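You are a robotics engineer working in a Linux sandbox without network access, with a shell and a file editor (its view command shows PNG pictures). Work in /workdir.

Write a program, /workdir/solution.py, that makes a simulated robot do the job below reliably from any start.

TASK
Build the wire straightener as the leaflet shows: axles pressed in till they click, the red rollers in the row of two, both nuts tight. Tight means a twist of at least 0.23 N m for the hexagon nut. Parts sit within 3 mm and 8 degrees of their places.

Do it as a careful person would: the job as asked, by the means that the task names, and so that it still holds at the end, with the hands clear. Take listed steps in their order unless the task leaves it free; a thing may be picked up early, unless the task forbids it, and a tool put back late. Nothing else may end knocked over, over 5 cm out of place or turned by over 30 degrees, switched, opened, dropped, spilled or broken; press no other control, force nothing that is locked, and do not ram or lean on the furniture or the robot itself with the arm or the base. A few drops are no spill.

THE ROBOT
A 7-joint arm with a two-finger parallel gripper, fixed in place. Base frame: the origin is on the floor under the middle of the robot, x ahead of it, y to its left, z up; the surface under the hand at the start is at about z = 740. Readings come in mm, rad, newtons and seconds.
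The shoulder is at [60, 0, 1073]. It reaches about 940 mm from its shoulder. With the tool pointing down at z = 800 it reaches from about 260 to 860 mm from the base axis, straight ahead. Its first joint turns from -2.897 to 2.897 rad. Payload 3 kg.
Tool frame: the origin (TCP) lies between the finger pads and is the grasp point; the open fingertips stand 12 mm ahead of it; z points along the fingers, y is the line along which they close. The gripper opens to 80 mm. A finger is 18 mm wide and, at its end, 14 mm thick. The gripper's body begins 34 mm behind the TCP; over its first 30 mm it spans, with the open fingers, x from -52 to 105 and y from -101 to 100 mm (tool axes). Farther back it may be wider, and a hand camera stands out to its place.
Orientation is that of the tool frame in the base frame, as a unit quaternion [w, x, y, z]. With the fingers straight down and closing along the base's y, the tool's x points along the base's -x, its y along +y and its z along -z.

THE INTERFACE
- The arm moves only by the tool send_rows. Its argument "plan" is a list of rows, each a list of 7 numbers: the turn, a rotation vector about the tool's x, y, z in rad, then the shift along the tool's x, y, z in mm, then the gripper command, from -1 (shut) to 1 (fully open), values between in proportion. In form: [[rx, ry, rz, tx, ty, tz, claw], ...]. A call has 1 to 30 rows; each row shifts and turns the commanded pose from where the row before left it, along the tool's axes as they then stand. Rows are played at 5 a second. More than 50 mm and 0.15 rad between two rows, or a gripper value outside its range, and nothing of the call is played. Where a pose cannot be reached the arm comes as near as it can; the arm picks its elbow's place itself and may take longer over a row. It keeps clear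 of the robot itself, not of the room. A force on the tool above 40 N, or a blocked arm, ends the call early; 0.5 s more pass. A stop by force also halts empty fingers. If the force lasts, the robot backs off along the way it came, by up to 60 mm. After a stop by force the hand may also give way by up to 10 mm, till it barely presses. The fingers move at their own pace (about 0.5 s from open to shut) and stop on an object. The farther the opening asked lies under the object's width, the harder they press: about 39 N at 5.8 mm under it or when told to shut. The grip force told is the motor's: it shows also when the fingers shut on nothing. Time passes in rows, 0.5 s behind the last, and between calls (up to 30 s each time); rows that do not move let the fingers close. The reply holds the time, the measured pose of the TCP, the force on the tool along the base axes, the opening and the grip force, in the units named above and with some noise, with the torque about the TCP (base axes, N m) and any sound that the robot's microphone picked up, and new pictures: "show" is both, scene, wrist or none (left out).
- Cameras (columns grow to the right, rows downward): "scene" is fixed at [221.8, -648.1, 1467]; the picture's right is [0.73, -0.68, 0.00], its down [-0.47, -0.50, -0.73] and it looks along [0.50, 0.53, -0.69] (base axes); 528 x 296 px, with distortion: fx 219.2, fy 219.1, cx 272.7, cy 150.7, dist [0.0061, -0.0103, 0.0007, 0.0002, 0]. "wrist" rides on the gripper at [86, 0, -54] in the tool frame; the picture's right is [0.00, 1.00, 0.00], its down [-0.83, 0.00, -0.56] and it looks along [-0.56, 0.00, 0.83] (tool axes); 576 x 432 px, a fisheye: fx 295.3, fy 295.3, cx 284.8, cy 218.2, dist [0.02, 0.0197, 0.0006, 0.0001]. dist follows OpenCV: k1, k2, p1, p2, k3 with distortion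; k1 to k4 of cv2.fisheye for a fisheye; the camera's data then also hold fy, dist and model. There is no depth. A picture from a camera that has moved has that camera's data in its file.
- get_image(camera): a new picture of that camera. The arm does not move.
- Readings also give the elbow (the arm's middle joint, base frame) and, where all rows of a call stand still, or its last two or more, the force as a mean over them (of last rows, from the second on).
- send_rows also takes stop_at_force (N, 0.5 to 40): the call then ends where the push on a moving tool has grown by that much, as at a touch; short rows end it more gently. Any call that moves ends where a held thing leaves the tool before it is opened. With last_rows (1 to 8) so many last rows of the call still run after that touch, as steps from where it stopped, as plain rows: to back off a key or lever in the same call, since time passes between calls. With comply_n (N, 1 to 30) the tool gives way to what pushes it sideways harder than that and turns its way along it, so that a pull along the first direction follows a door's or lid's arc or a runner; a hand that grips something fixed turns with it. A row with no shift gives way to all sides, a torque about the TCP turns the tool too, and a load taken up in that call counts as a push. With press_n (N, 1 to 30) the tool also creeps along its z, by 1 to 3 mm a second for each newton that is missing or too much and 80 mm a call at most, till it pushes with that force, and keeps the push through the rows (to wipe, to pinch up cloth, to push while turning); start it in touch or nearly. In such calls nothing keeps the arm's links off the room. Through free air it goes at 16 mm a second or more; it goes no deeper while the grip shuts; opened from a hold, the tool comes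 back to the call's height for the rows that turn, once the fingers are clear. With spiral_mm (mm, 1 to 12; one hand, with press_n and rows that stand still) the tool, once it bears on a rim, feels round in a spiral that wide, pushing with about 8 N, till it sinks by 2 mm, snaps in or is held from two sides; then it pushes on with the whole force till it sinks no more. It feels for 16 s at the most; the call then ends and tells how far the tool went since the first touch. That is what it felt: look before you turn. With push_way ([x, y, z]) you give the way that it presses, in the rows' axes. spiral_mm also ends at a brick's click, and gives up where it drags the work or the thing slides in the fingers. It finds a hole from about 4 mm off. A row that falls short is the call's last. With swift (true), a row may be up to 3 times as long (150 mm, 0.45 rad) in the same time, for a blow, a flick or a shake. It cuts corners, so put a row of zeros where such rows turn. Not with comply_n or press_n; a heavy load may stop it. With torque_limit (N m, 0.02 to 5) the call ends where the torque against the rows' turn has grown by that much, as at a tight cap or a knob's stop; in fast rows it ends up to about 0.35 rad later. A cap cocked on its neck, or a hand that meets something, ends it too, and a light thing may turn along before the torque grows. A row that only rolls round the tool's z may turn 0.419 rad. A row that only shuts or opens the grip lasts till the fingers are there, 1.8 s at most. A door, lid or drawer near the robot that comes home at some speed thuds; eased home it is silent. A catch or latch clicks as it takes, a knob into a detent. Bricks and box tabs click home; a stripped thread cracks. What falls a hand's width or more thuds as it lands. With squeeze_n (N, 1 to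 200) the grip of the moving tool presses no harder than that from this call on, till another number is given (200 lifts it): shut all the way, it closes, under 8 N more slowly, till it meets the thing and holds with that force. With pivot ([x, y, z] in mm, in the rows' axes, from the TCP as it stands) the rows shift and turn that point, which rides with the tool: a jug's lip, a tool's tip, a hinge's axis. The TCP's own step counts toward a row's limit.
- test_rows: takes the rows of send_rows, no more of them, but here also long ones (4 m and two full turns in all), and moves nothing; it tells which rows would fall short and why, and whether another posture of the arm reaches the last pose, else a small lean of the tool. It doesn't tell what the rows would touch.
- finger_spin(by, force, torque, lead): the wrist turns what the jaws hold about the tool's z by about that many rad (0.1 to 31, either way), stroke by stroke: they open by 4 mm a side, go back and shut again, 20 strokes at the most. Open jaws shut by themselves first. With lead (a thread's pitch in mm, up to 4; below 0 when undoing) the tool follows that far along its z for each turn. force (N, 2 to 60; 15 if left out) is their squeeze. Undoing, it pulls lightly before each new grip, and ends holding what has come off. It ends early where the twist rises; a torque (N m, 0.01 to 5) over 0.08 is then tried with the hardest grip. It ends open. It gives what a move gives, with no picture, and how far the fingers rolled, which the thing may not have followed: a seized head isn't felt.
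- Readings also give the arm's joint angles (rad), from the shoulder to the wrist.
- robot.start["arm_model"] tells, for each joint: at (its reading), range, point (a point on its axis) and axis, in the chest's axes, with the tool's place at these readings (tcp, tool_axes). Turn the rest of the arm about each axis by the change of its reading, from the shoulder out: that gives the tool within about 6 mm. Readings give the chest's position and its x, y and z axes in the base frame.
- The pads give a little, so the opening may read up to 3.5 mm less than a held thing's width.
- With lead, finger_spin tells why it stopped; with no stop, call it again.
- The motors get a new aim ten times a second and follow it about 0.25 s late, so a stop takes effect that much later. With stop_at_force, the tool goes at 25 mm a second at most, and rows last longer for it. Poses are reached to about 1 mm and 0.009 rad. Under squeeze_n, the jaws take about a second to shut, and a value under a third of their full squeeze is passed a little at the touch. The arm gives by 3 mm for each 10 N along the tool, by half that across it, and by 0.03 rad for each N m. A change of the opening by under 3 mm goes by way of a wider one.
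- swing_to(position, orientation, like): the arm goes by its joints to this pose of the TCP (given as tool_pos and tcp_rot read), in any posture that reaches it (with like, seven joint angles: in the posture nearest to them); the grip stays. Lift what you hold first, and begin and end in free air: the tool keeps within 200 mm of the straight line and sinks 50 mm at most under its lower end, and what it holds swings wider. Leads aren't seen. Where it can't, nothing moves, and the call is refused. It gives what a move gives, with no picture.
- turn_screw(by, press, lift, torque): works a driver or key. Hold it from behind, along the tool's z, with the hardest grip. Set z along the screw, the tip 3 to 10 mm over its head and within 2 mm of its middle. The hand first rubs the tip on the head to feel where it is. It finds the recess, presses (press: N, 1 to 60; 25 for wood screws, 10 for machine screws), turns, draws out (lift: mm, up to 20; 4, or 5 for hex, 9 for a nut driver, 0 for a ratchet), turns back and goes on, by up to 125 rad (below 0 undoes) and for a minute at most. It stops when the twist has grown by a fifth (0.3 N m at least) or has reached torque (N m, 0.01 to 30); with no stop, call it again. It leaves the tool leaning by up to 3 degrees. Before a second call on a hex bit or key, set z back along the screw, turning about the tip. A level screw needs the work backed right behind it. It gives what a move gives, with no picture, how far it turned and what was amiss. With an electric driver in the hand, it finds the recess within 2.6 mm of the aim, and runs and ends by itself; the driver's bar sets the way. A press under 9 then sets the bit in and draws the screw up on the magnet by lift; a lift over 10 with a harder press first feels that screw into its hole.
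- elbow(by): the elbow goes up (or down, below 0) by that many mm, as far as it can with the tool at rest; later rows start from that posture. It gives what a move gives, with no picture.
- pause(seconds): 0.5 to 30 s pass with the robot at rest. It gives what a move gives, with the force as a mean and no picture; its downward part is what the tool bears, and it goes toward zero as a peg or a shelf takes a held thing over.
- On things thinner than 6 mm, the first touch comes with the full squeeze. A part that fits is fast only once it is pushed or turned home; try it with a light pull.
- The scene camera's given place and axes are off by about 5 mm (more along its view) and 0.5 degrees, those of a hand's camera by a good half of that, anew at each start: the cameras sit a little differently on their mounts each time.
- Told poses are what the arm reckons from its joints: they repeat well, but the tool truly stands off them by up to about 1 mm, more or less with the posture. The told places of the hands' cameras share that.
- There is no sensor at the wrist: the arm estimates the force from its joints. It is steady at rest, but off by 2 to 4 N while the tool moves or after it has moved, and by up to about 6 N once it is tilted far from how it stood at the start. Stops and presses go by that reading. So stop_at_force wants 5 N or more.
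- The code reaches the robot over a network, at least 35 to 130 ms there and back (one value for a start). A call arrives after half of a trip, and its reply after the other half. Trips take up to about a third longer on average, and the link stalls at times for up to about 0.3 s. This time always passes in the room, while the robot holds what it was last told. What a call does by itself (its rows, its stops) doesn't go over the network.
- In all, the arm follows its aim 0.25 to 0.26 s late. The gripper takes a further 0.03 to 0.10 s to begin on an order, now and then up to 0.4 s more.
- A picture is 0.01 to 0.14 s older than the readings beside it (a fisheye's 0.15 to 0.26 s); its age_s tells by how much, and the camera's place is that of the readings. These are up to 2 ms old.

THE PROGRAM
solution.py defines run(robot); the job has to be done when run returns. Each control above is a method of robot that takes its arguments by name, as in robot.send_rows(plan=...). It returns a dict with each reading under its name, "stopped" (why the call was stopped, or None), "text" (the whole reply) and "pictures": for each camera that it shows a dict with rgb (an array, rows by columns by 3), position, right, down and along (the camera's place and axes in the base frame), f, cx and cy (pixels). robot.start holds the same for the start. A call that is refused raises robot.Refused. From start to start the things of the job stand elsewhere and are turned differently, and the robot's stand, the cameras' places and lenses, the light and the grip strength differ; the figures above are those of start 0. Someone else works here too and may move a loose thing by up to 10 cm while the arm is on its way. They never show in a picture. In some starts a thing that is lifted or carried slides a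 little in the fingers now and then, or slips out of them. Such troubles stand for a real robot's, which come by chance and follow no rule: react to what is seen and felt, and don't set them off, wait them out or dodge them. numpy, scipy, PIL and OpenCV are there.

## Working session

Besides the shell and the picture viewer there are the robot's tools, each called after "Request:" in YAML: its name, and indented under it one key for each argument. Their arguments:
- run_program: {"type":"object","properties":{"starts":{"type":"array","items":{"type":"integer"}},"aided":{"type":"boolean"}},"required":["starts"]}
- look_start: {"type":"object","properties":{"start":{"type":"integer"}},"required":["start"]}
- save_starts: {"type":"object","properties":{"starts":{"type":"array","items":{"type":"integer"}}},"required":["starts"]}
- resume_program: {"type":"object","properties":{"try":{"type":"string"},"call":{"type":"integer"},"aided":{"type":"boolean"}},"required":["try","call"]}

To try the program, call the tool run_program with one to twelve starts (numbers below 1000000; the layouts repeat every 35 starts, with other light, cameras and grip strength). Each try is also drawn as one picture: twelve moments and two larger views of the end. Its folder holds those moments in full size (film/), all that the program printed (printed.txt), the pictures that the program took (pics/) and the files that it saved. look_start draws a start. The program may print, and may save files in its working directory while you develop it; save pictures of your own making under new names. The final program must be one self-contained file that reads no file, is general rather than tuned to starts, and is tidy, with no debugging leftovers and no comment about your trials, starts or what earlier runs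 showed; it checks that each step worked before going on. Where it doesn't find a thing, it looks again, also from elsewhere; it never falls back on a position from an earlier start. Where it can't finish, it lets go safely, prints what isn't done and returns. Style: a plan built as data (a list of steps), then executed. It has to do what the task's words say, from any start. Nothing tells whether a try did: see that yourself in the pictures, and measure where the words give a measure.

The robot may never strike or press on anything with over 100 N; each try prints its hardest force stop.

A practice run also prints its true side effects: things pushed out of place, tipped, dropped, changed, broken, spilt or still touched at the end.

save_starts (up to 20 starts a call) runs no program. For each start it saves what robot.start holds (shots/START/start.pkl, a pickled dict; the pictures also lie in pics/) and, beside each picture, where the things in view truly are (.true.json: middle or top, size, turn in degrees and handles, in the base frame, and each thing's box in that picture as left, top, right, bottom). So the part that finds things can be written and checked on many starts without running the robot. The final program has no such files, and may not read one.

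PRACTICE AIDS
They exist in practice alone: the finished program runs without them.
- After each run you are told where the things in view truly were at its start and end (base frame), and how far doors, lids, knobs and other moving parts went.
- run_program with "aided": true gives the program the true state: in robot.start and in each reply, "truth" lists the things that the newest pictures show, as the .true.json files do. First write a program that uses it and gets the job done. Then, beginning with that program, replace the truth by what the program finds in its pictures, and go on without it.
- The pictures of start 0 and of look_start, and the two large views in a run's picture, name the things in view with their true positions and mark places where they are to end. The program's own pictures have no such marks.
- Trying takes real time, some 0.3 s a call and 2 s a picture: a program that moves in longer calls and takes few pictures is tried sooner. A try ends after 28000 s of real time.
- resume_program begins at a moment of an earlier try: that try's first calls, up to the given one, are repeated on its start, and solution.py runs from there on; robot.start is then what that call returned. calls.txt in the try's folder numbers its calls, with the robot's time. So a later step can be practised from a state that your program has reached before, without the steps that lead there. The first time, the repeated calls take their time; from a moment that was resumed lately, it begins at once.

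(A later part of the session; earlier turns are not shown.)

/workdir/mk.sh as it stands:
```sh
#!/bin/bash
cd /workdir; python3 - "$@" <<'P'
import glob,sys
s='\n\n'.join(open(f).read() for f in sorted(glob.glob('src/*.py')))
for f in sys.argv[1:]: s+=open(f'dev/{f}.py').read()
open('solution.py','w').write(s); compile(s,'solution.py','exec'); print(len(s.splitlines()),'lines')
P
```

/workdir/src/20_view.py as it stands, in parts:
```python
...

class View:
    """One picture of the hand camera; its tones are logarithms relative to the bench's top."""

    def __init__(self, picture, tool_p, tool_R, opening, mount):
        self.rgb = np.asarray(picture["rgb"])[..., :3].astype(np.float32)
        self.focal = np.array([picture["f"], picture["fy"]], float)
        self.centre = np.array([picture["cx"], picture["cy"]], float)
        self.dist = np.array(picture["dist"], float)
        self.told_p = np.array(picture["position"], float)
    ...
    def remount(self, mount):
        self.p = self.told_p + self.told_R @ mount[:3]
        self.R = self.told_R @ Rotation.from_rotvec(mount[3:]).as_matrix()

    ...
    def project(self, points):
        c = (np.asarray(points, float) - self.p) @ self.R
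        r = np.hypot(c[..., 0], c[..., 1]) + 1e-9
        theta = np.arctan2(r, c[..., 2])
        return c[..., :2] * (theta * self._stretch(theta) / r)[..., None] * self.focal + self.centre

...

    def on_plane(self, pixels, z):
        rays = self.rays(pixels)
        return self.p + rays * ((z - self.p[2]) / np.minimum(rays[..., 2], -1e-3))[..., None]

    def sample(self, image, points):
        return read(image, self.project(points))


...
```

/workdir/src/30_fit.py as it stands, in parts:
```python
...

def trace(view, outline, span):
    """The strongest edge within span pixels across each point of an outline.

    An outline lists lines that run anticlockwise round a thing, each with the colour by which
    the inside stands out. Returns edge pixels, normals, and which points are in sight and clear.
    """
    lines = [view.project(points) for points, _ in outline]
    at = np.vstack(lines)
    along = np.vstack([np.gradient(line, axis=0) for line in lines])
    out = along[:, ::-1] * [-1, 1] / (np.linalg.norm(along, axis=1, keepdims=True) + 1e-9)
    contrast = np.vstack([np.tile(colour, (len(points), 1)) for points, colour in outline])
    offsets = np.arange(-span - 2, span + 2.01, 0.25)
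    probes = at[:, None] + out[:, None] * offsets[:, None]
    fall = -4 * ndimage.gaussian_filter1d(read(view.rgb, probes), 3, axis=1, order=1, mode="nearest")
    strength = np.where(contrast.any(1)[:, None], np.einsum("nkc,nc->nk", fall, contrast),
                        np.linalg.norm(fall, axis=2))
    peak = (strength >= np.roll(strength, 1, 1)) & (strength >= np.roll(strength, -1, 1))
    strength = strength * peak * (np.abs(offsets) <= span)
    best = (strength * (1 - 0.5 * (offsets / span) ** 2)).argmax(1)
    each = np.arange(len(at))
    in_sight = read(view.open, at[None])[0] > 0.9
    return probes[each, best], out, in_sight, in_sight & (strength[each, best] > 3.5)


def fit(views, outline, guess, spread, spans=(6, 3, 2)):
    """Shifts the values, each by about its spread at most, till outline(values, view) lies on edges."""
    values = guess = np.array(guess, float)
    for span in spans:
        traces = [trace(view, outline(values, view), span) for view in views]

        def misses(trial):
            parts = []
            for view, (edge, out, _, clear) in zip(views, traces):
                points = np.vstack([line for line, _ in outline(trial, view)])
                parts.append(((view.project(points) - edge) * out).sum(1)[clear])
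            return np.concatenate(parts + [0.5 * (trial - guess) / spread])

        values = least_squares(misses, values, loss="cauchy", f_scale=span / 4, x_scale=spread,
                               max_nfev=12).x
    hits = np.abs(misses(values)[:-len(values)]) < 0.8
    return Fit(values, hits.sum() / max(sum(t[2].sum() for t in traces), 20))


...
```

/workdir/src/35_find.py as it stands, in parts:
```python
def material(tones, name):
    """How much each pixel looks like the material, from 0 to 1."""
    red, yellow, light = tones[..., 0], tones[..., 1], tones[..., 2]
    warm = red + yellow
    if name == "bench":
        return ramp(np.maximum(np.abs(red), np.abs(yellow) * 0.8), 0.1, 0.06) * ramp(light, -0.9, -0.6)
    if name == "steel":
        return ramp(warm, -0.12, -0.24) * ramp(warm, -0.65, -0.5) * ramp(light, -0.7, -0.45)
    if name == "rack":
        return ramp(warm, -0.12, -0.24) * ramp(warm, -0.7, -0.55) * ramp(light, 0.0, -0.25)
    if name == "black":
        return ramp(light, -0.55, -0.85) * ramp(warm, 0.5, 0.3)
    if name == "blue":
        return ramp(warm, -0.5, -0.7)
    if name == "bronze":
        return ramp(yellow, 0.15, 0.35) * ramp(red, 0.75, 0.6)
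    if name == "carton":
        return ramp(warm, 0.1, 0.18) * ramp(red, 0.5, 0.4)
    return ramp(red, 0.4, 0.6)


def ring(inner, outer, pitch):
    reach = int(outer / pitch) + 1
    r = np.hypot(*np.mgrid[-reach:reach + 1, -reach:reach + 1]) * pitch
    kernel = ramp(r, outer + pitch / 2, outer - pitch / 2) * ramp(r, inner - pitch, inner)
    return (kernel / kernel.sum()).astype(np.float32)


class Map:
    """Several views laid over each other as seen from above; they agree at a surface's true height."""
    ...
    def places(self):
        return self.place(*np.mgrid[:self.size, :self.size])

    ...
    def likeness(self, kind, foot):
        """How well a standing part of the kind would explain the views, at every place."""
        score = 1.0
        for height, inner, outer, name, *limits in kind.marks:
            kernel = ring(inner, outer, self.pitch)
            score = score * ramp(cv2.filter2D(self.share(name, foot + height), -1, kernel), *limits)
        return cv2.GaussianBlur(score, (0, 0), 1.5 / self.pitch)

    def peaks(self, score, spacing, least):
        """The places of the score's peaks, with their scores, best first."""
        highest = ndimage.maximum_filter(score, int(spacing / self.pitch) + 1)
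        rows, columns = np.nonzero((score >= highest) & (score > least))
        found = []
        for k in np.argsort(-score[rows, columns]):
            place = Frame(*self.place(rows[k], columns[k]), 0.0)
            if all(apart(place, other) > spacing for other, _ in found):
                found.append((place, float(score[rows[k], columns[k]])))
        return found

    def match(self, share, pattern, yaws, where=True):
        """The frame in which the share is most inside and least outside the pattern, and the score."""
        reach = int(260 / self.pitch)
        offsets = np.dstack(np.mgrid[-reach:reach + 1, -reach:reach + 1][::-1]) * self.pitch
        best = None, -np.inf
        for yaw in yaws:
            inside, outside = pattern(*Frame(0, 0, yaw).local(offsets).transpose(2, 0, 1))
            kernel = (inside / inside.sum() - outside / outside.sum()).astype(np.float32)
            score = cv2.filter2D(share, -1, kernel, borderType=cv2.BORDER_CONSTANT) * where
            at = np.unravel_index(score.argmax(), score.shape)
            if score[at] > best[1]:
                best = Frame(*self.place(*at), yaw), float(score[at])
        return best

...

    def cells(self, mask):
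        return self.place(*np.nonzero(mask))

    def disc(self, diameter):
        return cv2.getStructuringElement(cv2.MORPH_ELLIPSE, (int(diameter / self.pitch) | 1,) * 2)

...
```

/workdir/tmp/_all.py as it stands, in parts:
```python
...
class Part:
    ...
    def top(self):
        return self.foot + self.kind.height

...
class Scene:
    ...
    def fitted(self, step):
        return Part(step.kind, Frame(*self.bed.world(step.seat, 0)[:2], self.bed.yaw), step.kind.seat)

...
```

View /workdir/tmp/a.png

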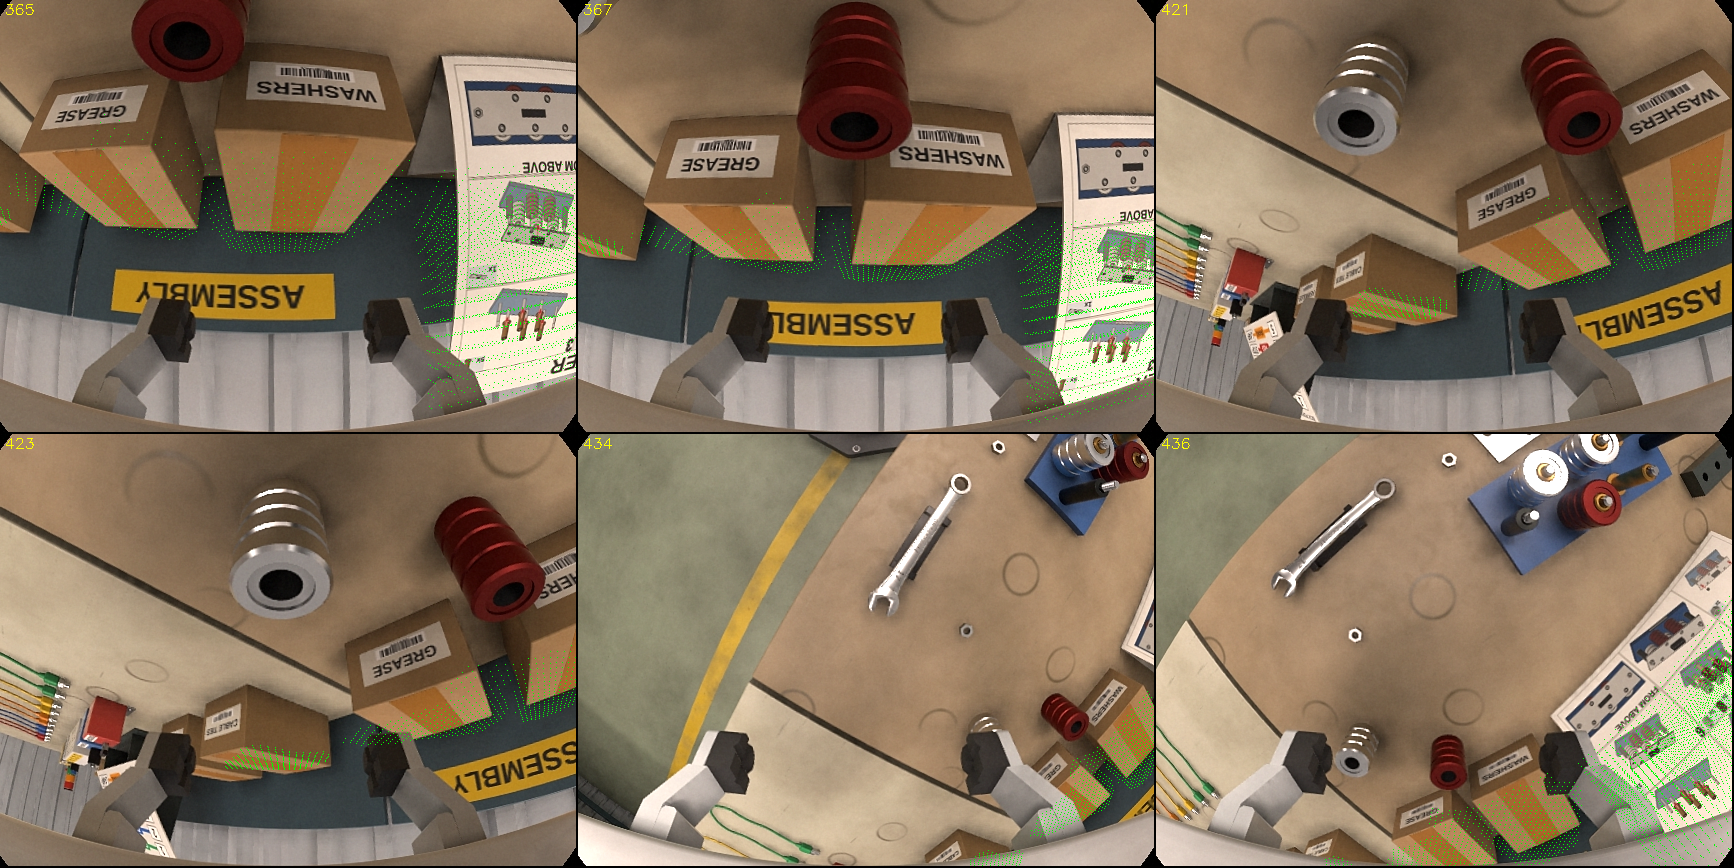

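```bash
cd /workdir && mkdir -p old && cp -r src old/src16 && cat > src/10_core.py <<'P'
"""Builds the wire straightener in the leaflet's order. Lengths are in mm, angles in rad."""
from collections import namedtuple
from copy import copy
from dataclasses import dataclass
from functools import lru_cache, partial
from itertools import islice, product

import cv2
import numpy as np
from scipy import ndimage
from scipy.optimize import least_squares
from scipy.spatial import cKDTree
from scipy.spatial.transform import Rotation

UP = np.array([0.0, 0.0, 1.0])
SHOULDER = np.array([60.0, 0.0, 1073.0])
TABLE = 740.0
BED_TOP = TABLE + 18
RACK_TOP = TABLE + 30
AXLE_TOP = TABLE + 106
STUD_TOP = TABLE + 120
BED_SIZE = np.array([296.0, 120.0])
PLATE_SIZE = np.array([288.0, 86.0])
HANDLE_SIZE = np.array([60.0, 16.0])
RACK_SIZE = np.array([210.0, 42.0])
ROW_OF_THREE = np.array([[-80.0, 29.0], [0.0, 29.0], [80.0, 29.0]])
ROW_OF_TWO = np.array([[-40.0, -29.0], [40.0, -29.0]])
HOLES = np.vstack([ROW_OF_THREE, ROW_OF_TWO])
STUDS = np.array([[-128.0, 0.0], [128.0, 0.0]])
PITCH = 1.5
P
cat > src/12_kinds.py <<'P'
@dataclass(frozen=True)
class Kind:
    """A sort of part. Its foot passes the height mouth on the way down to the height seat.

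    The fingers take it grip mm under its top. Each mark is a ring by which it is known from
    above: height over the foot, inner and outer radius, material, the share of that material
    which rules the part out and the share which confirms it.
    """
    name: str
    colour: str
    radius: float
    bore: float
    height: float
    seat: float
    mouth: float = STUD_TOP
    grip: float = 16.0
    flange: float = 0.0
    marks: tuple = ()


STUD = Kind("stud", "steel", 5, 0, 102, BED_TOP)
AXLE = Kind("axle", "steel", 6, 0, 100, BED_TOP - 12, BED_TOP, grip=18, marks=(
    (100, 0, 4, "steel", 0.15, 0.8), (100, 9, 14, "steel", 1.0, 0.3), (26, 10, 18, "rack", 0.15, 0.7)))
LINER = Kind("bronze liner", "bronze", 10, 6.3, 76, BED_TOP, AXLE_TOP, flange=6, marks=(
    (3, 6, 13, "bronze", 0.15, 0.9), (3, 21, 27, "bronze", 0.9, 0.3), (40, 0, 8, "bronze", 0.15, 0.9),
    (70, 0, 8, "bronze", 0.15, 0.7), (76, 15, 20, "bronze", 1.0, 0.4)))
SPACER = Kind("spacer tube", "black", 12, 5.5, 77, BED_TOP, grip=7, marks=(
    (5, 0, 9, "black", 0.15, 0.8), (5, 17, 22, "black", 0.9, 0.3), (40, 0, 9, "black", 0.15, 0.8),
    (77, 0, 4, "black", 0.15, 0.9), (77, 17, 22, "black", 0.9, 0.3)))
RED = Kind("red roller", "red", 26, 10.75, 72, BED_TOP + 3, AXLE_TOP, marks=(
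    (72, 14, 24, "red", 0.15, 0.9), (72, 0, 8, "red", 1.0, 0.3), (72, 30, 36, "red", 1.0, 0.4),
    (30, 10, 22, "red", 0.15, 0.8)))
SILVER = Kind("silver roller", "steel", 26, 10.75, 72, BED_TOP + 3, AXLE_TOP, marks=(
    (72, 14, 24, "steel", 0.15, 0.9), (72, 0, 8, "black", 0.1, 0.7), (72, 30, 36, "steel", 1.0, 0.4)))
PLATE = Kind("top plate", "steel", 8, 0, 28, BED_TOP + 77, grip=8)
NUT = Kind("nut", "steel", 8.5, 5.1, 8, BED_TOP + 83, grip=0, marks=(
    (8, 6, 8.5, "steel", 0.3, 0.8), (8, 15, 21, "steel", 0.5, 0.15), (0, 15, 24, "bench", 0.3, 0.7)))
ROUND = (RED, SILVER, LINER, SPACER, AXLE)

Step = namedtuple("Step", "kind seat")
PLAN = [*(Step(AXLE, hole) for hole in HOLES),
        *(Step(LINER, hole) for hole in HOLES),
        *(Step(SPACER, stud) for stud in STUDS),
        *(Step(RED, hole) for hole in ROW_OF_TWO),
        *(Step(SILVER, hole) for hole in ROW_OF_THREE),
        Step(PLATE, np.zeros(2)),
        *(Step(NUT, stud) for stud in STUDS)]
P
rm src/15_kinds.py
cat > src/15_geometry.py <<'P'
# Geometry

def wrap(angle, period=2 * np.pi):
    return (angle + period / 2) % period - period / 2


def heading(angle):
    return np.array([np.cos(angle), np.sin(angle), 0.0])


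def azimuth(p):
    return float(np.arctan2(p[1], p[0]))


def apart(a, b):
    return float(np.hypot(a[0] - b[0], a[1] - b[1]))


def at_height(p, z):
    return np.array([p[0], p[1], z], float)


def tilted(yaw, tilt=0.0):
    """Axes turned by yaw, with the upright one tilted towards that heading."""
    c, s, ct, st = np.cos(yaw), np.sin(yaw), np.cos(tilt), np.sin(tilt)
    return np.array([[c * ct, -s, c * st], [s * ct, c, s * st], [-st, 0, ct]])


def arc(radius, z, angles):
    return np.column_stack([radius * np.cos(angles), radius * np.sin(angles), np.full(len(angles), z)])


def circle(radius, z, count=36):
    return arc(radius, z, np.arange(count) * 2 * np.pi / count)


def grid(size):
    u, v = (np.linspace(-side / 2, side / 2, int(side / 8) + 2) for side in size)
    return np.dstack(np.meshgrid(u, v)).reshape(-1, 2)


def pillars(places, tops):
    """Points from the tops down to the bench."""
    tops = np.column_stack([places[:, :2], np.broadcast_to(tops, len(places))])
    points = (tops - np.arange(0, 280, 14)[:, None, None] * UP).reshape(-1, 3)
    return points[points[:, 2] > TABLE]


class Frame(namedtuple("Frame", "x y yaw", defaults=[0.0] * 3)):
    """A place and a turn on the bench."""

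    def world(self, local, z):
        local = np.asarray(local, float)
        c, s = np.cos(self.yaw), np.sin(self.yaw)
        u, v = local[..., 0], local[..., 1]
        return np.stack([self.x + c * u - s * v, self.y + s * u + c * v, z + 0 * u], -1)

    def local(self, points):
        return (np.asarray(points, float)[..., :2] - self[:2]) @ tilted(self.yaw)[:2, :2]

    def shifted(self, local):
        return Frame(*self.world(local, 0)[:2], self.yaw)

    def turned(self, angle):
        return self._replace(yaw=self.yaw + angle)

    def covers(self, size, points):
        return (np.abs(self.local(points)) < np.array(size) / 2).all(-1)

    def sides(self, size, z):
        corners = np.array([[1, 1], [-1, 1], [-1, -1], [1, -1], [1, 1]]) * size / 2
        return [self.world(np.linspace(a, b, int(np.linalg.norm(b - a) / 6))[1:-1], z)
                for a, b in zip(corners, corners[1:])]


class Pose(namedtuple("Pose", "p yaw lean", defaults=[0.0])):
    """The tool, fingers down, camera behind the heading yaw; a lean above 0 raises the camera."""

    @property
    def R(self):
        return tilted(self.yaw, self.lean + np.pi)

    def shifted(self, by):
        return self._replace(p=self.p + by)

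    def at(self, z):
        return self._replace(p=at_height(self.p, z))


@lru_cache(None)
def shape(kind):
    """Points on a part's surface, in its own frame."""
    if kind is PLATE:
        layers = [(PLATE_SIZE, 0), (PLATE_SIZE, 6), (HANDLE_SIZE, 17), (HANDLE_SIZE, kind.height)]
        return np.vstack([Frame().world(grid(size), z) for size, z in layers])
    rings = [(kind.radius, z) for z in np.linspace(0, kind.height, int(kind.height / 10) + 2)]
    rings += [(kind.radius + kind.flange, 0), (kind.radius / 2, kind.height)]
    return np.vstack([circle(radius, z, 4 * int(2 + kind.radius / 8)) for radius, z in rings])


@dataclass(eq=False)
class Part:
    """A part, with the middle of its foot and its axes; the last one runs from foot to top."""
    kind: Kind
    foot: np.ndarray
    R: np.ndarray

    @classmethod
    def standing(cls, kind, place, floor):
        return cls(kind, at_height(place, floor), tilted(place.yaw))

    @classmethod
    def lying(cls, kind, place, floor):
        R = tilted(place.yaw, np.pi / 2 + kind.flange / kind.height)
        middle = at_height(place, floor + kind.radius + kind.flange / 2)
        return cls(kind, middle - R[:, 2] * kind.height / 2, R)

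    @property
    def axis(self):
        return self.R[:, 2]

    @property
    def upright(self):
        return self.axis[2] > 0.9

    @property
    def middle(self):
        return self.foot + self.axis * self.kind.height / 2

    @property
    def place(self):
        return Frame(*self.middle[:2], azimuth(self.R[:, 0] if self.upright else self.axis))

    @property
    def points(self):
        return self.world(shape(self.kind))

    @property
    def floor(self):
        return self.points[:, 2].min()

    def world(self, local):
        return self.foot + local @ self.R.T

    def moved(self, shift, turn, pivot):
        R = Rotation.from_rotvec(turn).as_matrix()
        return Part(self.kind, pivot + shift + R @ (self.foot - pivot), R @ self.R)

    def reversed(self):
        return Part(self.kind, self.foot + self.axis * self.kind.height, self.R * [-1, 1, -1])
P
python3 - <<'P'
def sub(f,a,b,n=1):
    s=open(f).read(); assert a in s,(f,a); open(f,'w').write(s.replace(a,b) if n==0 else s.replace(a,b,n))
v='src/20_view.py'
s=open(v).read()
f=open('src/35_find.py').read()
mat=f[:f.index('def ring(')]
mat=mat.replace('''    if name == "steel":''','''    if name == "foreign":
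        return 1 - np.maximum(material(tones, "bench"), material(tones, "blue"))
    if name == "steel":''')
s=s.replace('class View:',mat+'class View:')
s='# Pictures\n\n'+s
s=s.replace('''    def sample(self, image, points):
        return read(image, self.project(points))
''','''    def without(self, parts):
        """This view, blind where the parts are in the way."""
        view = copy(self)
        view.open = self.open.copy()
        for part in parts:
            hull = cv2.convexHull(np.clip(self.project(part.points), -2000, 2000).round().astype(np.int32))
            cv2.fillConvexPoly(view.open, hull, 0)
            cv2.polylines(view.open, [hull], True, 0, 5)
        return view
''')
a=s.index('    def on_plane'); b=s.index('    def without')
s=s[:a]+s[b:]
open(v,'w').write(s)
f=f[f.index('def ring('):]
f='# Searching the bench\n\n'+f
f=f.replace("place = Frame(*self.place(rows[k], columns[k]), 0.0)","place = Frame(*self.place(rows[k], columns[k]))")
a=f.index('    def match('); b=f.index('    def cells')
f=f[:a]+'''    def match(self, share, pattern, reach, yaws, where):
        """The frame in which the share is most inside and least outside the pattern, and the score."""
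        cells = int(reach / self.pitch)
        offsets = np.dstack(np.mgrid[-cells:cells + 1, -cells:cells + 1][::-1]) * self.pitch
        best = None, -np.inf
        for yaw in yaws:
            inside, outside = pattern(*Frame(0, 0, yaw).local(offsets).transpose(2, 0, 1))
            kernel = (inside / inside.sum() - outside / outside.sum()).astype(np.float32)
            score = cv2.filter2D(share, -1, kernel, borderType=cv2.BORDER_CONSTANT) * where
            at = np.unravel_index(score.argmax(), score.shape)
            if score[at] > best[1]:
                best = Frame(*self.place(*at), yaw), float(score[at])
        return best

    def slab(self, share, size, where=True, rim=24):
        """The frame of the rectangle that best covers the share, and the score."""
        def pattern(u, v):
            out = np.maximum(np.abs(u) - size[0] / 2, np.abs(v) - size[1] / 2)
            return out < 0, (out > 0) & (out < rim)

        return self.match(share, pattern, np.hypot(*size) / 2 + 1.5 * rim, np.arange(0, np.pi, 10 / size[0]), where)

    def fallen(self, kind, floor, where):
        """The likeliest part of the kind that lies on its side on that floor, and the score."""
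        z = floor + kind.radius
        share = (self.share(kind.colour, z) + self.share("foreign", z)) / 2
        place, score = self.slab(share, (kind.height, 2 * kind.radius), where, 12)
        return Part.lying(kind, place, floor), score

    def leaflet(self, away, where):
        """The middle of the leaflet's foot, turned away from the robot."""
        def pattern(u, v):
            paper = (u > 0) & (np.abs(v) < 210)
            return paper & (u < 90), ~paper & (np.abs(u - 10) < 40) & (np.abs(v) < 245)

        return self.match(self.share("steel", TABLE), pattern, 260, away + np.arange(-0.8, 0.8, 0.04), where)

'''+f[b:]
open('src/35_find.py','w').write(f)

t=open('src/30_fit.py').read()
tr=t[t.index('def trace('):t.index('def fit(')]
open('src/30_fit.py','w').write('''# Fitting outlines to edges

BLUER, DARKER, ANY = (-0.7, 0.0, 0.7), (-0.58, -0.58, -0.58), (0.0, 0.0, 0.0)
Fit = namedtuple("Fit", "found support")


'''+tr+'''def fit(views, outline, guess, spread, spans):
    """Shifts the values, each by about its spread at most, till outline(values, view) lies on edges.

    The support is the share of the outline in sight that the views bear out.
    """
    guess, spread = np.array(guess, float), np.array(spread, float)
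    scale = np.diag(spread)[:, spread > 0]
    shifts = np.zeros(scale.shape[1])
    for span in spans:
        traces = [trace(view, outline(guess + scale @ shifts, view), span) for view in views]

        def misses(trial):
            parts = []
            for view, (edge, out, _, clear) in zip(views, traces):
                points = np.vstack([line for line, _ in outline(guess + scale @ trial, view)])
                parts.append(((view.project(points) - edge) * out).sum(1)[clear])
            return np.concatenate(parts + [0.5 * trial])

        shifts = least_squares(misses, shifts, loss="cauchy", f_scale=span / 4, max_nfev=12).x
    hits = np.abs(misses(shifts)[:-len(shifts)]) < 0.8
    return Fit(guess + scale @ shifts, hits.sum() / max(sum(t[2].sum() for t in traces), 20))


def best_of(fits):
    return max(fits, key=lambda result: result.support)


def bed_outline(bed, holes):
    rims = [(circle(6.2, BED_TOP, 24) + bed.world(hole, 0), DARKER) for hole in holes]
    return rims + [(side, BLUER) for side in bed.sides(BED_SIZE, BED_TOP)]


def top_outline(kind, slack):
    """The edges on top of a part, in its own frame; slack widens its outer and its inner rim."""
    if kind is PLATE:
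        holes = [(hole, 7.2) for hole in HOLES] + [(stud, 6.2) for stud in STUDS]
        rims = [circle(radius + slack[1], 6, 24) + at_height(at, 0) for at, radius in holes]
        return [(line, ANY) for line in rims + Frame().sides(PLATE_SIZE, 6)]
    if kind is NUT:
        flat = [[kind.radius + slack[0], along] for along in np.linspace(-3.5, 3.5, 6)]
        flats = [Frame(0, 0, (k + 0.5) * np.pi / 3).world(flat, kind.height) for k in range(6)]
        return [(line, ANY) for line in flats + [circle(kind.bore + slack[1], kind.height, 18)]]
    if kind is AXLE:
        return [(circle(kind.radius - 0.6 + slack[0], kind.height - 1), ANY)]
    return [(circle(kind.radius - 0.4 + slack[0], kind.height - 0.5), ANY),
            (circle(kind.bore + slack[1], kind.height - 1.5 * (kind.radius > 20), 54), DARKER)]


def side_outline(kind, eye):
    """The flanks and the chamfered ends of a round part as seen from the eye, in its own frame."""
    edge = np.arccos(min(kind.radius / np.hypot(*eye[:2]), 0.9))
    near_side = azimuth(eye) + np.linspace(-edge, edge, 16)
    heights = np.linspace(6, kind.height - 4, 14)[:, None]
    lines = [arc(kind.radius, 0, near_side[[end]]) + heights * UP for end in (0, -1)]
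    ends = [(0, -1, kind.radius + kind.flange, 0 if kind.flange else 1.5), (kind.height, 1, kind.radius, 1.5)]
    for z, way, radius, chamfer in ends:
        if way * (eye[2] - z) > 0:
            lines.append(arc(radius - chamfer, z, near_side + np.pi))
            lines.append(circle(kind.bore, z, 16) if kind.bore else lines[-1])
        else:
            lines += [arc(radius, z - way * chamfer, near_side)] * 2
    return [(line, ANY) for line in lines]


def fit_bed(views, bed, holes, spans):
    values, support = fit(views, lambda values, _: bed_outline(Frame(*values), holes), bed, [2, 2, 0.02], spans)
    return Fit(Frame(*values), support)


def fit_part(views, part, spread, axes=np.eye(3), pivot=None):
    """Shifts the part along the axes and turns it about them, by about the six spreads at most."""
    from_above = part.kind not in ROUND or (part.upright and pivot is None)
    pivot = part.middle if pivot is None else pivot

    def moved(values):
        return part.moved(axes @ values[:3], axes @ values[3:6], pivot)

    def outline(values, view):
        trial = moved(values)
        eye = (view.p - trial.foot) @ trial.R
        lines = top_outline(part.kind, values[6:]) if from_above else side_outline(part.kind, eye)
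        return [(trial.world(line), colour) for line, colour in lines]

    spans = (5, 3, 2) if part.kind in (NUT, AXLE) and from_above else (10, 5, 3, 2)
    values, support = fit(views, outline, np.zeros(8), [*spread, *[0.3 * from_above] * 2], spans)
    return Fit(moved(values), support)


def fit_standing(views, part):
    kind, place = part.kind, part.place
    turns = {PLATE: (0, np.pi), NUT: np.arange(4) * np.pi / 12}.get(kind, [0])
    spread = [4, 4, 0, 0, 0, 0.15 * (kind not in ROUND)]
    fits = []
    for shift in ([0, 0], [3, 0], [-3, 0], [0, 3], [0, -3]):
        fits += [fit_part(views, Part.standing(kind, place.shifted(shift).turned(turn), part.floor), spread)
                 for turn in turns]
        if best_of(fits).support > 0.7:
            break
    return best_of(fits)


def fit_lying(views, part):
    """A part on its side; where it lies nearly level on a known floor, it is taken to do so exactly."""
    kind = part.kind
    guesses = [Part.lying(kind, part.place.shifted([along, 0]).turned(turn), part.floor)
               for turn in ((0, np.pi) if kind.flange else [0]) for along in (0, -6, 6)]
    found, support = best_of(fit_part(views, guess, [5, 4, 3, 0, 0.06, 0.1], tilted(guess.place.yaw))
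                             for guess in guesses)
    for floor in (TABLE, TABLE + 6, BED_TOP, RACK_TOP):
        level = Part.lying(kind, found.place, floor)
        if abs(level.middle[2] - found.middle[2]) < 3.5 and abs(level.axis[2] - found.axis[2]) < 0.09:
            return Fit(level, support)
    return Fit(found, support)


def fit_held(view, part):
    """A part in the fingers, which may have slid along them or swivelled between them."""
    axes, pivot = view.tool_R, view.tool_p
    spread = [1.0 if part.kind is PLATE else 0.3, 1, 3, 0, 0.02, 0]
    fits = [fit_part([view], part, spread, axes, pivot)]
    if fits[0].support < 0.45:
        fits += [fit_part([view], part.moved(-slide * part.axis, axes[:, 1] * swivel, pivot), spread, axes, pivot)
                 for slide, swivel in product((0, 5, 10), (0, 0.12, -0.12, 0.25, -0.25, 0.4, -0.4))]
    return best_of(fits)


def calibrate(views, bed):
    """Fits the bed's place and the camera's mount to several views of the bare bed."""
    def outline(values, view):
        view.remount(values[3:])
        return bed_outline(Frame(*values[:3]), HOLES)

    spread = [10, 10, 0.1, 3, 3, 4, 0.006, 0.006, 0.006]
    return best_of(fit(views, outline, [*bed.turned(turn), *np.zeros(6)], spread, (12, 8, 4, 2, 2))
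                   for turn in (0, np.pi))
''')
P
cat > src/40_scene.py <<'P'
class Scene:
    """What stands where: the bed with what is fitted, the loose parts, and the things to keep off."""

    def __init__(self):
        self.bed = None
        self.done = []
        self.loose = []
        self.doubted = []
        self.fixtures = np.zeros((0, 3))
        self.room = np.zeros((0, 2))

    def wanted(self, kind):
        return sum(step.kind is kind for step in PLAN[len(self.done):])

    def seated(self, step):
        return Part.standing(step.kind, self.bed.shifted(step.seat), step.kind.seat)

    def assembly(self, steps):
        return [self.seated(step) for step in [*(Step(STUD, stud) for stud in STUDS), *steps]]

    def cloud(self, loose, steps=None):
        """Points on everything that the hand could touch, with these parts loose and these fitted."""
        parts = loose + self.assembly(self.done if steps is None else steps)
        bed = pillars(self.bed.world(grid(BED_SIZE), 0), BED_TOP)
        return np.vstack([self.fixtures, bed, *(part.points for part in parts)])

    def in_doubt(self, part):
        return sum(other.kind is part.kind and other.upright == part.upright
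                   and apart(other.middle, part.middle) < 10 for other in self.doubted)

    def missing(self, kind):
        return self.wanted(kind) - sum(part.kind is kind and not self.in_doubt(part) for part in self.loose)

    def follow_bed(self, views, spans=(5, 3, 2)):
        """Corrects the bed's place; False unless the views show it about where it was."""
        views = [view.without(self.assembly(self.done) + self.loose) for view in views]
        bed, support = fit_bed(views, self.bed, HOLES[len(self.done):], spans)
        if support > 0.4:
            self.bed = bed
        return support > 0.4

    def find_bed(self, views):
        if not self.follow_bed(views):
            ground = Map(views, self.bed, 320, 4.0)
            close = np.linalg.norm(ground.places - self.bed[:2], axis=-1) < 140
            bed, _ = ground.slab(ground.share("blue", BED_TOP), BED_SIZE, close)
            self.bed = bed._replace(yaw=self.bed.yaw + wrap(bed.yaw - self.bed.yaw, np.pi))
            self.follow_bed(views, (12, 8, 4, 2))

    def read(self, views):
        """Finds the bed, the loose parts and the things round them in views of the whole bench."""
        earlier, self.loose = self.loose, []
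        self.find_bed(views)
        ground = Map(views, self.bed, 784)
        bench = ground.bench()
        on_bed = self.bed.covers(BED_SIZE + 8, ground.places)
        area, on_rack = self._note_large_things(views, bench & ~on_bed, ground.places)
        for kind in (*ROUND, NUT):
            self._note_standing(ground, kind, TABLE + 4 * (kind is AXLE), area)
        for kind in (*ROUND, NUT):
            if self.missing(kind) > 0:
                self._note_strays(views, kind, [(TABLE, area & ~on_rack), (BED_TOP, on_bed), (RACK_TOP, on_rack)])
        for part in earlier:
            if self.missing(part.kind) > 0 and all(apart(part.middle, other.middle) > 12 for other in self.loose):
                self.loose.append(part)
        self._note_clutter(self._rest_of(views), bench, area & ~on_rack)

    def _rest_of(self, views):
        """A map of what the views show beside the known parts."""
        known = self.assembly(self.done) + [part for part in self.loose if not self.in_doubt(part)]
        return Map([view.without(known) for view in views], self.bed, 784)

    def _note_large_things(self, views, area, places):
        """Notes the leaflet, the plate and the rack; returns the area left over and that of the rack."""
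        rough = Map(views, self.bed, 784, 4.0)
        self.fixtures = np.zeros((0, 3))
        leaflet, score = rough.leaflet(azimuth(self.bed), area[::2, ::2])
        if score > 0.5:
            sheet = np.dstack(np.mgrid[0:160:8, -220:221:10]).reshape(-1, 2)
            self.fixtures = pillars(leaflet.world(sheet, 0), TABLE + 12 + np.minimum(1.8 * sheet[:, 0], 258))
            area = area & ~leaflet.shifted([200, 0]).covers([404, 430], places)
        plate, score = rough.slab(rough.share("steel", TABLE + 6), PLATE_SIZE, area[::2, ::2])
        if score > 0.5 and self.wanted(PLATE):
            self.loose.append(Part.standing(PLATE, plate, TABLE))
            area = area & ~plate.covers(PLATE_SIZE + 10, places)
        rack, score = rough.slab(rough.share("rack", RACK_TOP), RACK_SIZE, area[::2, ::2])
        if score < 0.3:
            return area, np.zeros_like(area)
        self.fixtures = np.vstack([self.fixtures, pillars(rack.world(grid(RACK_SIZE), 0), RACK_TOP)])
        return area, rack.covers(RACK_SIZE + 12, places)

    def _free(self, ground, area):
        """The area less the places of the loose parts."""
        taken = np.zeros(area.shape, np.uint8)
        for part in self.loose:
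            if not self.in_doubt(part):
                cells = ((part.points[:, :2] - ground.corner) / ground.pitch).round().astype(np.int32)
                cv2.fillConvexPoly(taken, cv2.convexHull(cells), 1)
        return area & (cv2.dilate(taken, ground.disc(16)) == 0)

    def _note_standing(self, ground, kind, floor, area):
        if self.missing(kind) > 0:
            score = ground.likeness(kind, floor) * self._free(ground, area)
            for place, _ in ground.peaks(score, 2 * kind.radius + 8, 0.5):
                if self.missing(kind) > 0:
                    self.loose.append(Part.standing(kind, place, floor))

    def _note_strays(self, views, kind, floors):
        """Looks for parts that have fallen over, or that stand on something."""
        ground = self._rest_of(views)
        for floor, area in floors[1:]:
            self._note_standing(ground, kind, floor, area)
        tried = np.zeros_like(floors[0][1])
        while kind in ROUND and self.missing(kind) > 0:
            part, score = max((ground.fallen(kind, floor, self._free(ground, area) & ~tried)
                               for floor, area in floors), key=lambda found: found[1])
            if score < 0.3:
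                break
            self.loose.append(part)
            tried |= part.place.covers([kind.height + 20, 2 * kind.radius + 20], ground.places)

    def _note_clutter(self, ground, bench, area):
        """Cartons count as high, all else that is not bare bench as low."""
        sparse = np.zeros_like(area)
        sparse[::4, ::4] = True
        lids = (ground.share("carton", TABLE + 85) > 0.5) & (np.linalg.norm(ground.places, axis=-1) > 500)
        lids = cv2.morphologyEx(lids.astype(np.uint8), cv2.MORPH_OPEN, ground.disc(44))
        high = (cv2.dilate(lids, ground.disc(16)) > 0) & (ground.share("bench", TABLE) < 0.5)
        inner = cv2.erode(self._free(ground, area).astype(np.uint8), ground.disc(10)) > 0
        low = (ground.share("foreign", TABLE) > 0.65) & inner & ~high
        self.fixtures = np.vstack([self.fixtures, pillars(ground.cells(high & sparse), TABLE + 95),
                                   pillars(ground.cells(low)[::4], TABLE + 35)])
        self.room = ground.cells((cv2.erode(bench.astype(np.uint8), ground.disc(140)) > 0) & sparse)
P
cat > src/45_hand.py <<'P'
# Planning grasps

LEANS = (0.0, 0.2, -0.2, 0.4, -0.4, 0.6, -0.6)
Option = namedtuple("Option", "cost pose opening hold", defaults=[None])


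def hand_boxes(opening):
    """The hand as boxes that run back along the tool: x from, x to, |y| from, |y| to, z of the front."""
    pad = opening / 2
    return np.array([[-9.3, 9.3, pad, pad + 15, 12], [-10.5, 10.5, pad, pad + 20, -6],
                     [-11, 11, pad, pad + 27, -22], [-23, 23, 0, 102, -35], [-33, 33, 0, 102, -60],
                     [-53, 0, 0, 18, -47], [75, 115, 0, 16, -50], [0, 115, 0, 25, -85],
                     [-55, 55, 0, 95, -112], [-75, 75, 0, 100, -200]])


def wrist_ball(pose):
    """The middle and the radius of the arm's wrist, which stands off the tool's axis towards the base."""
    along = pose.R[:, 2]
    back = pose.p - 207 * along
    inwards = heading(azimuth(SHOULDER - back))
    inwards = inwards - along * (inwards @ along)
    return back + 88 * inwards / np.linalg.norm(inwards), 75


def clearance(pose, opening, cloud):
    """The least gap between the hand and the points."""
    x, y, z = ((cloud - pose.p) @ pose.R).T
    boxes = hand_boxes(opening)[:, :, None]
    dx = np.maximum(np.maximum(boxes[:, 0] - x, x - boxes[:, 1]), 0)
    dy = np.maximum(np.maximum(boxes[:, 2] - np.abs(y), np.abs(y) - boxes[:, 3]), 0)
    dz = np.maximum(z - boxes[:, 4], 0)
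    middle, radius = wrist_ball(pose)
    return min(np.sqrt((dx ** 2 + dy ** 2 + dz ** 2).min(initial=1e4)),
               np.linalg.norm(cloud - middle, axis=1).min(initial=1e3) - radius)


def lowest(pose):
    """The height of the hand's lowest corner; all but the fingers get a margin."""
    boxes = hand_boxes(0)
    heights = boxes[:, :2] * pose.R[2, 0] + boxes[:, 4:] * pose.R[2, 2]
    heights[3:] -= 3
    return pose.p[2] + heights.min()


def near(cloud, place, reach=330):
    return cloud[np.linalg.norm(cloud[:, :2] - np.array(place[:2]), axis=1) < reach]


def strain(pose):
    """How awkward the pose is for the arm: stretched, cramped or twisted."""
    back = pose.p - 210 * pose.R[:, 2]
    reach = apart(back, SHOULDER)
    twist = pose.yaw - azimuth(back - SHOULDER)
    middle, radius = wrist_ball(pose)
    if not (255 < reach < 810 and -2.5 < twist < 4.0 and middle[2] - radius > TABLE + 15):
        return np.inf
    stretched = max(reach - 780 + 35 * abs(pose.lean), 0) + max(305 - reach, 0)
    return 0.6 * stretched + 1.5 * abs(twist) + 12 * max(-1.7 - twist, twist - 3.2, 0)


def ranked(options, cloud, least=2.5):
    """The handiest options that keep clear of the points, the best first."""
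    options = [option._replace(cost=option.cost + strain(option.pose)) for option in options]
    options = sorted((option for option in options if np.isfinite(option.cost)), key=lambda option: option.cost)
    gaps = ((option, clearance(option.pose, option.opening, cloud)) for option in options)
    clear = (option._replace(cost=option.cost + 120 / min(gap, 18)) for option, gap in gaps if gap > least)
    return sorted(islice(clear, 40), key=lambda option: option.cost)


def yaws_round(place, offset=0.0, period=np.pi / 12):
    """The tool's yaws, a period apart, over the wrist's whole range at that place."""
    first = azimuth(place) - 3.0
    return np.arange(first + (offset - first) % period, first + 7.5, period)


class Hold:
    """A part in the fingers, in the tool's frame."""

    def __init__(self, part, p, R):
        self.kind = part.kind
        self.part = Part(part.kind, (part.foot - p) @ R, R.T @ part.R)
        lengthwise = self.kind is PLATE and abs(self.part.R[1, 0]) > 0.7
        self.width = HANDLE_SIZE[0] if lengthwise else 2.0 * self.kind.radius
        self.slant = float(np.arctan2(self.part.axis[0], -self.part.axis[2]))

    def at(self, p, R):
        """The part as it is with the tool at that place."""
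        return Part(self.kind, p + R @ self.part.foot, R @ self.part.R)

    def pose(self, foot, yaw):
        """The tool's pose that stands the part upright on that point."""
        pose = Pose(foot, yaw, self.slant)
        return pose.shifted(-pose.R @ self.part.foot)

    def resting(self, spot, yaw):
        """The tool's pose that sets the part on the bench: upright if it can, else on its side."""
        lean = self.slant
        if not self.stands:
            lean -= np.sign(self.slant) * (np.pi / 2 + self.kind.flange / self.kind.height)
        pose = Pose(np.zeros(3), yaw, lean)
        part = self.at(pose.p, pose.R)
        return pose.shifted(at_height(spot - part.middle[:2], TABLE - min(part.floor, lowest(pose))))

    @property
    def straight(self):
        return abs(self.slant) < (0.15 if self.kind in ROUND else 0.08)

    @property
    def stands(self):
        return abs(self.slant) < 1.15 and lowest(self.pose(np.zeros(3), 0.0)) > -0.5

    @property
    def overlap(self):
        """The length over which the pads bear on a round part."""
        x, _, z = self.part.world(np.arange(1, self.kind.height - 1)[:, None] * UP).T
        return np.count_nonzero((np.abs(x) < 9) & (z > -9) & (z < 12))


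def grasps(part):
    """The options for taking a part; those cost more after which it has to be taken anew."""
    kind, place, floor = part.kind, part.place, part.floor
    if part.upright:
        period = {PLATE: np.pi / 2, NUT: np.pi / 3}.get(kind, np.pi / 12)
        depths = [(kind.grip, 0), (4, 12)] if kind in ROUND else [(kind.grip, 0)]
        ways = product([part], [place.yaw], depths, [0.0] if kind is PLATE else LEANS)
    else:
        period = 2 * np.pi
        shares = [(0.28, 0), (0.2, 4), (0.1, 15), (0.5, 0)] + [(0.72, 10)] * (kind.flange > 0)
        ways = product([part] if kind.flange else [part, part.reversed()], [place.yaw, place.yaw + np.pi],
                       [(share * kind.height, cost) for share, cost in shares], np.arange(-0.5, 1.06, 0.125))
    for held, yaw, (depth, cost), lean in ways:
        pose = Pose(held.foot + held.axis * (kind.height - depth), yaw, lean)
        pose = pose.shifted(max(floor + 0.8 - lowest(pose), 0) * UP)
        hold = Hold(held, pose.p, pose.R)
        if kind in ROUND and (hold.overlap < 9 or clearance(pose, hold.width + 18, held.points) < 2):
            continue
        cost += 100 * abs(lean) if part.upright else 30 * abs(lean) + 100 * (not hold.stands)
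        for turned in yaws_round(place, yaw, period):
            turned = pose._replace(yaw=turned)
            hold = Hold(held, turned.p, turned.R)
            yield Option(cost, turned, hold.width + 18, hold)
            if kind in ROUND:
                yield Option(cost + 25, turned, hold.width + 8, hold)
P
cat > src/50_arm.py <<'P'
# Moving

class Setback(Exception):
    """A step went wrong, but may work at another try."""


class Arm:
    """Moves the tool along arcs round the base, and keeps track of its aim and of what it holds."""

    def __init__(self, robot):
        self.robot = robot
        self.mount = np.zeros(6)
        self.claw = 1.0
        self.yaw = 0.0
        self.hold = None
        self.clicked = False
        self._read(robot.start)
        self._adopt()

    def _read(self, reply):
        self.reply = reply
        w, x, y, z = reply["tcp_rot"]
        self.p = np.array(reply["tool_pos"], float)
        self.R = Rotation.from_quat([x, y, z, w]).as_matrix()
        self.yaw += wrap(azimuth(self.R[:, 1]) - np.pi / 2 - self.yaw)
        self.opening = reply["opening"]
        self.clicked |= "snap" in reply["text"]

    def _adopt(self):
        """Takes the measured pose for the commanded one."""
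        self.aim = Pose(self.p, self.yaw, float(np.arctan2(self.R[2, 0], -self.R[2, 2])))
        self._aim_R = self.R

    def _send(self, rows, way=(), **options):
        """Plays the rows, which lead through the poses of the way; True if no stop came in between."""
        try:
            self._read(self.robot.send_rows(plan=rows, **options))
        except self.robot.Refused as refusal:
            raise Setback(f"a move was refused: {refusal}")
        end, stopped = way[-1] if way else self.aim, self.reply["stopped"]
        if way:
            reached = min(way, key=self._gap).yaw if stopped else end.yaw
            self.yaw = reached + wrap(self.yaw - reached)
        if stopped or "press_n" in options or self._gap(end) > 8:
            self._adopt()
        elif way:
            error = Rotation.from_matrix(end.R.T @ self.R).as_rotvec()
            self.aim = end.shifted(0.25 * (self.p - end.p))
            self._aim_R = end.R @ Rotation.from_rotvec(0.25 * error).as_matrix()
        if self.hold and self.opening < self.hold.width - 6:
            name = self.hold.kind.name
            self.release(80)
            raise Setback(f"the {name} slipped out of the fingers")
        return not stopped

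    def _gap(self, pose):
        return np.linalg.norm(pose.p - self.p) + 100 * np.linalg.norm(pose.R - self.R)

    def path(self, poses, step=45.0, turn=0.13):
        """The poses on the way through these, at most a step and a turn apart."""
        def polar(pose):
            return np.array([np.hypot(*pose.p[:2]), azimuth(pose.p), pose.p[2], pose.yaw, pose.lean])

        way = []
        for start, end in zip([self.aim, *poses], poses):
            a, b = polar(start), polar(end)
            d = b - a
            length = np.linalg.norm([d[0], d[1] * max(a[0], b[0]), d[2]])
            count = int(max(length / step, np.hypot(d[3], d[4]) / turn)) + 1
            way += [Pose(heading(az) * r + z * UP, yaw, lean)
                    for r, az, z, yaw, lean in np.linspace(a, b, count + 1)[1:]]
        return way

    def _rows(self, way):
        rows, p, R = [], self.aim.p, self._aim_R
        for pose in way:
            spin = Rotation.from_matrix(R.T @ pose.R).as_rotvec()
            rows.append([*spin.tolist(), *(R.T @ (pose.p - p)).tolist(), self.claw])
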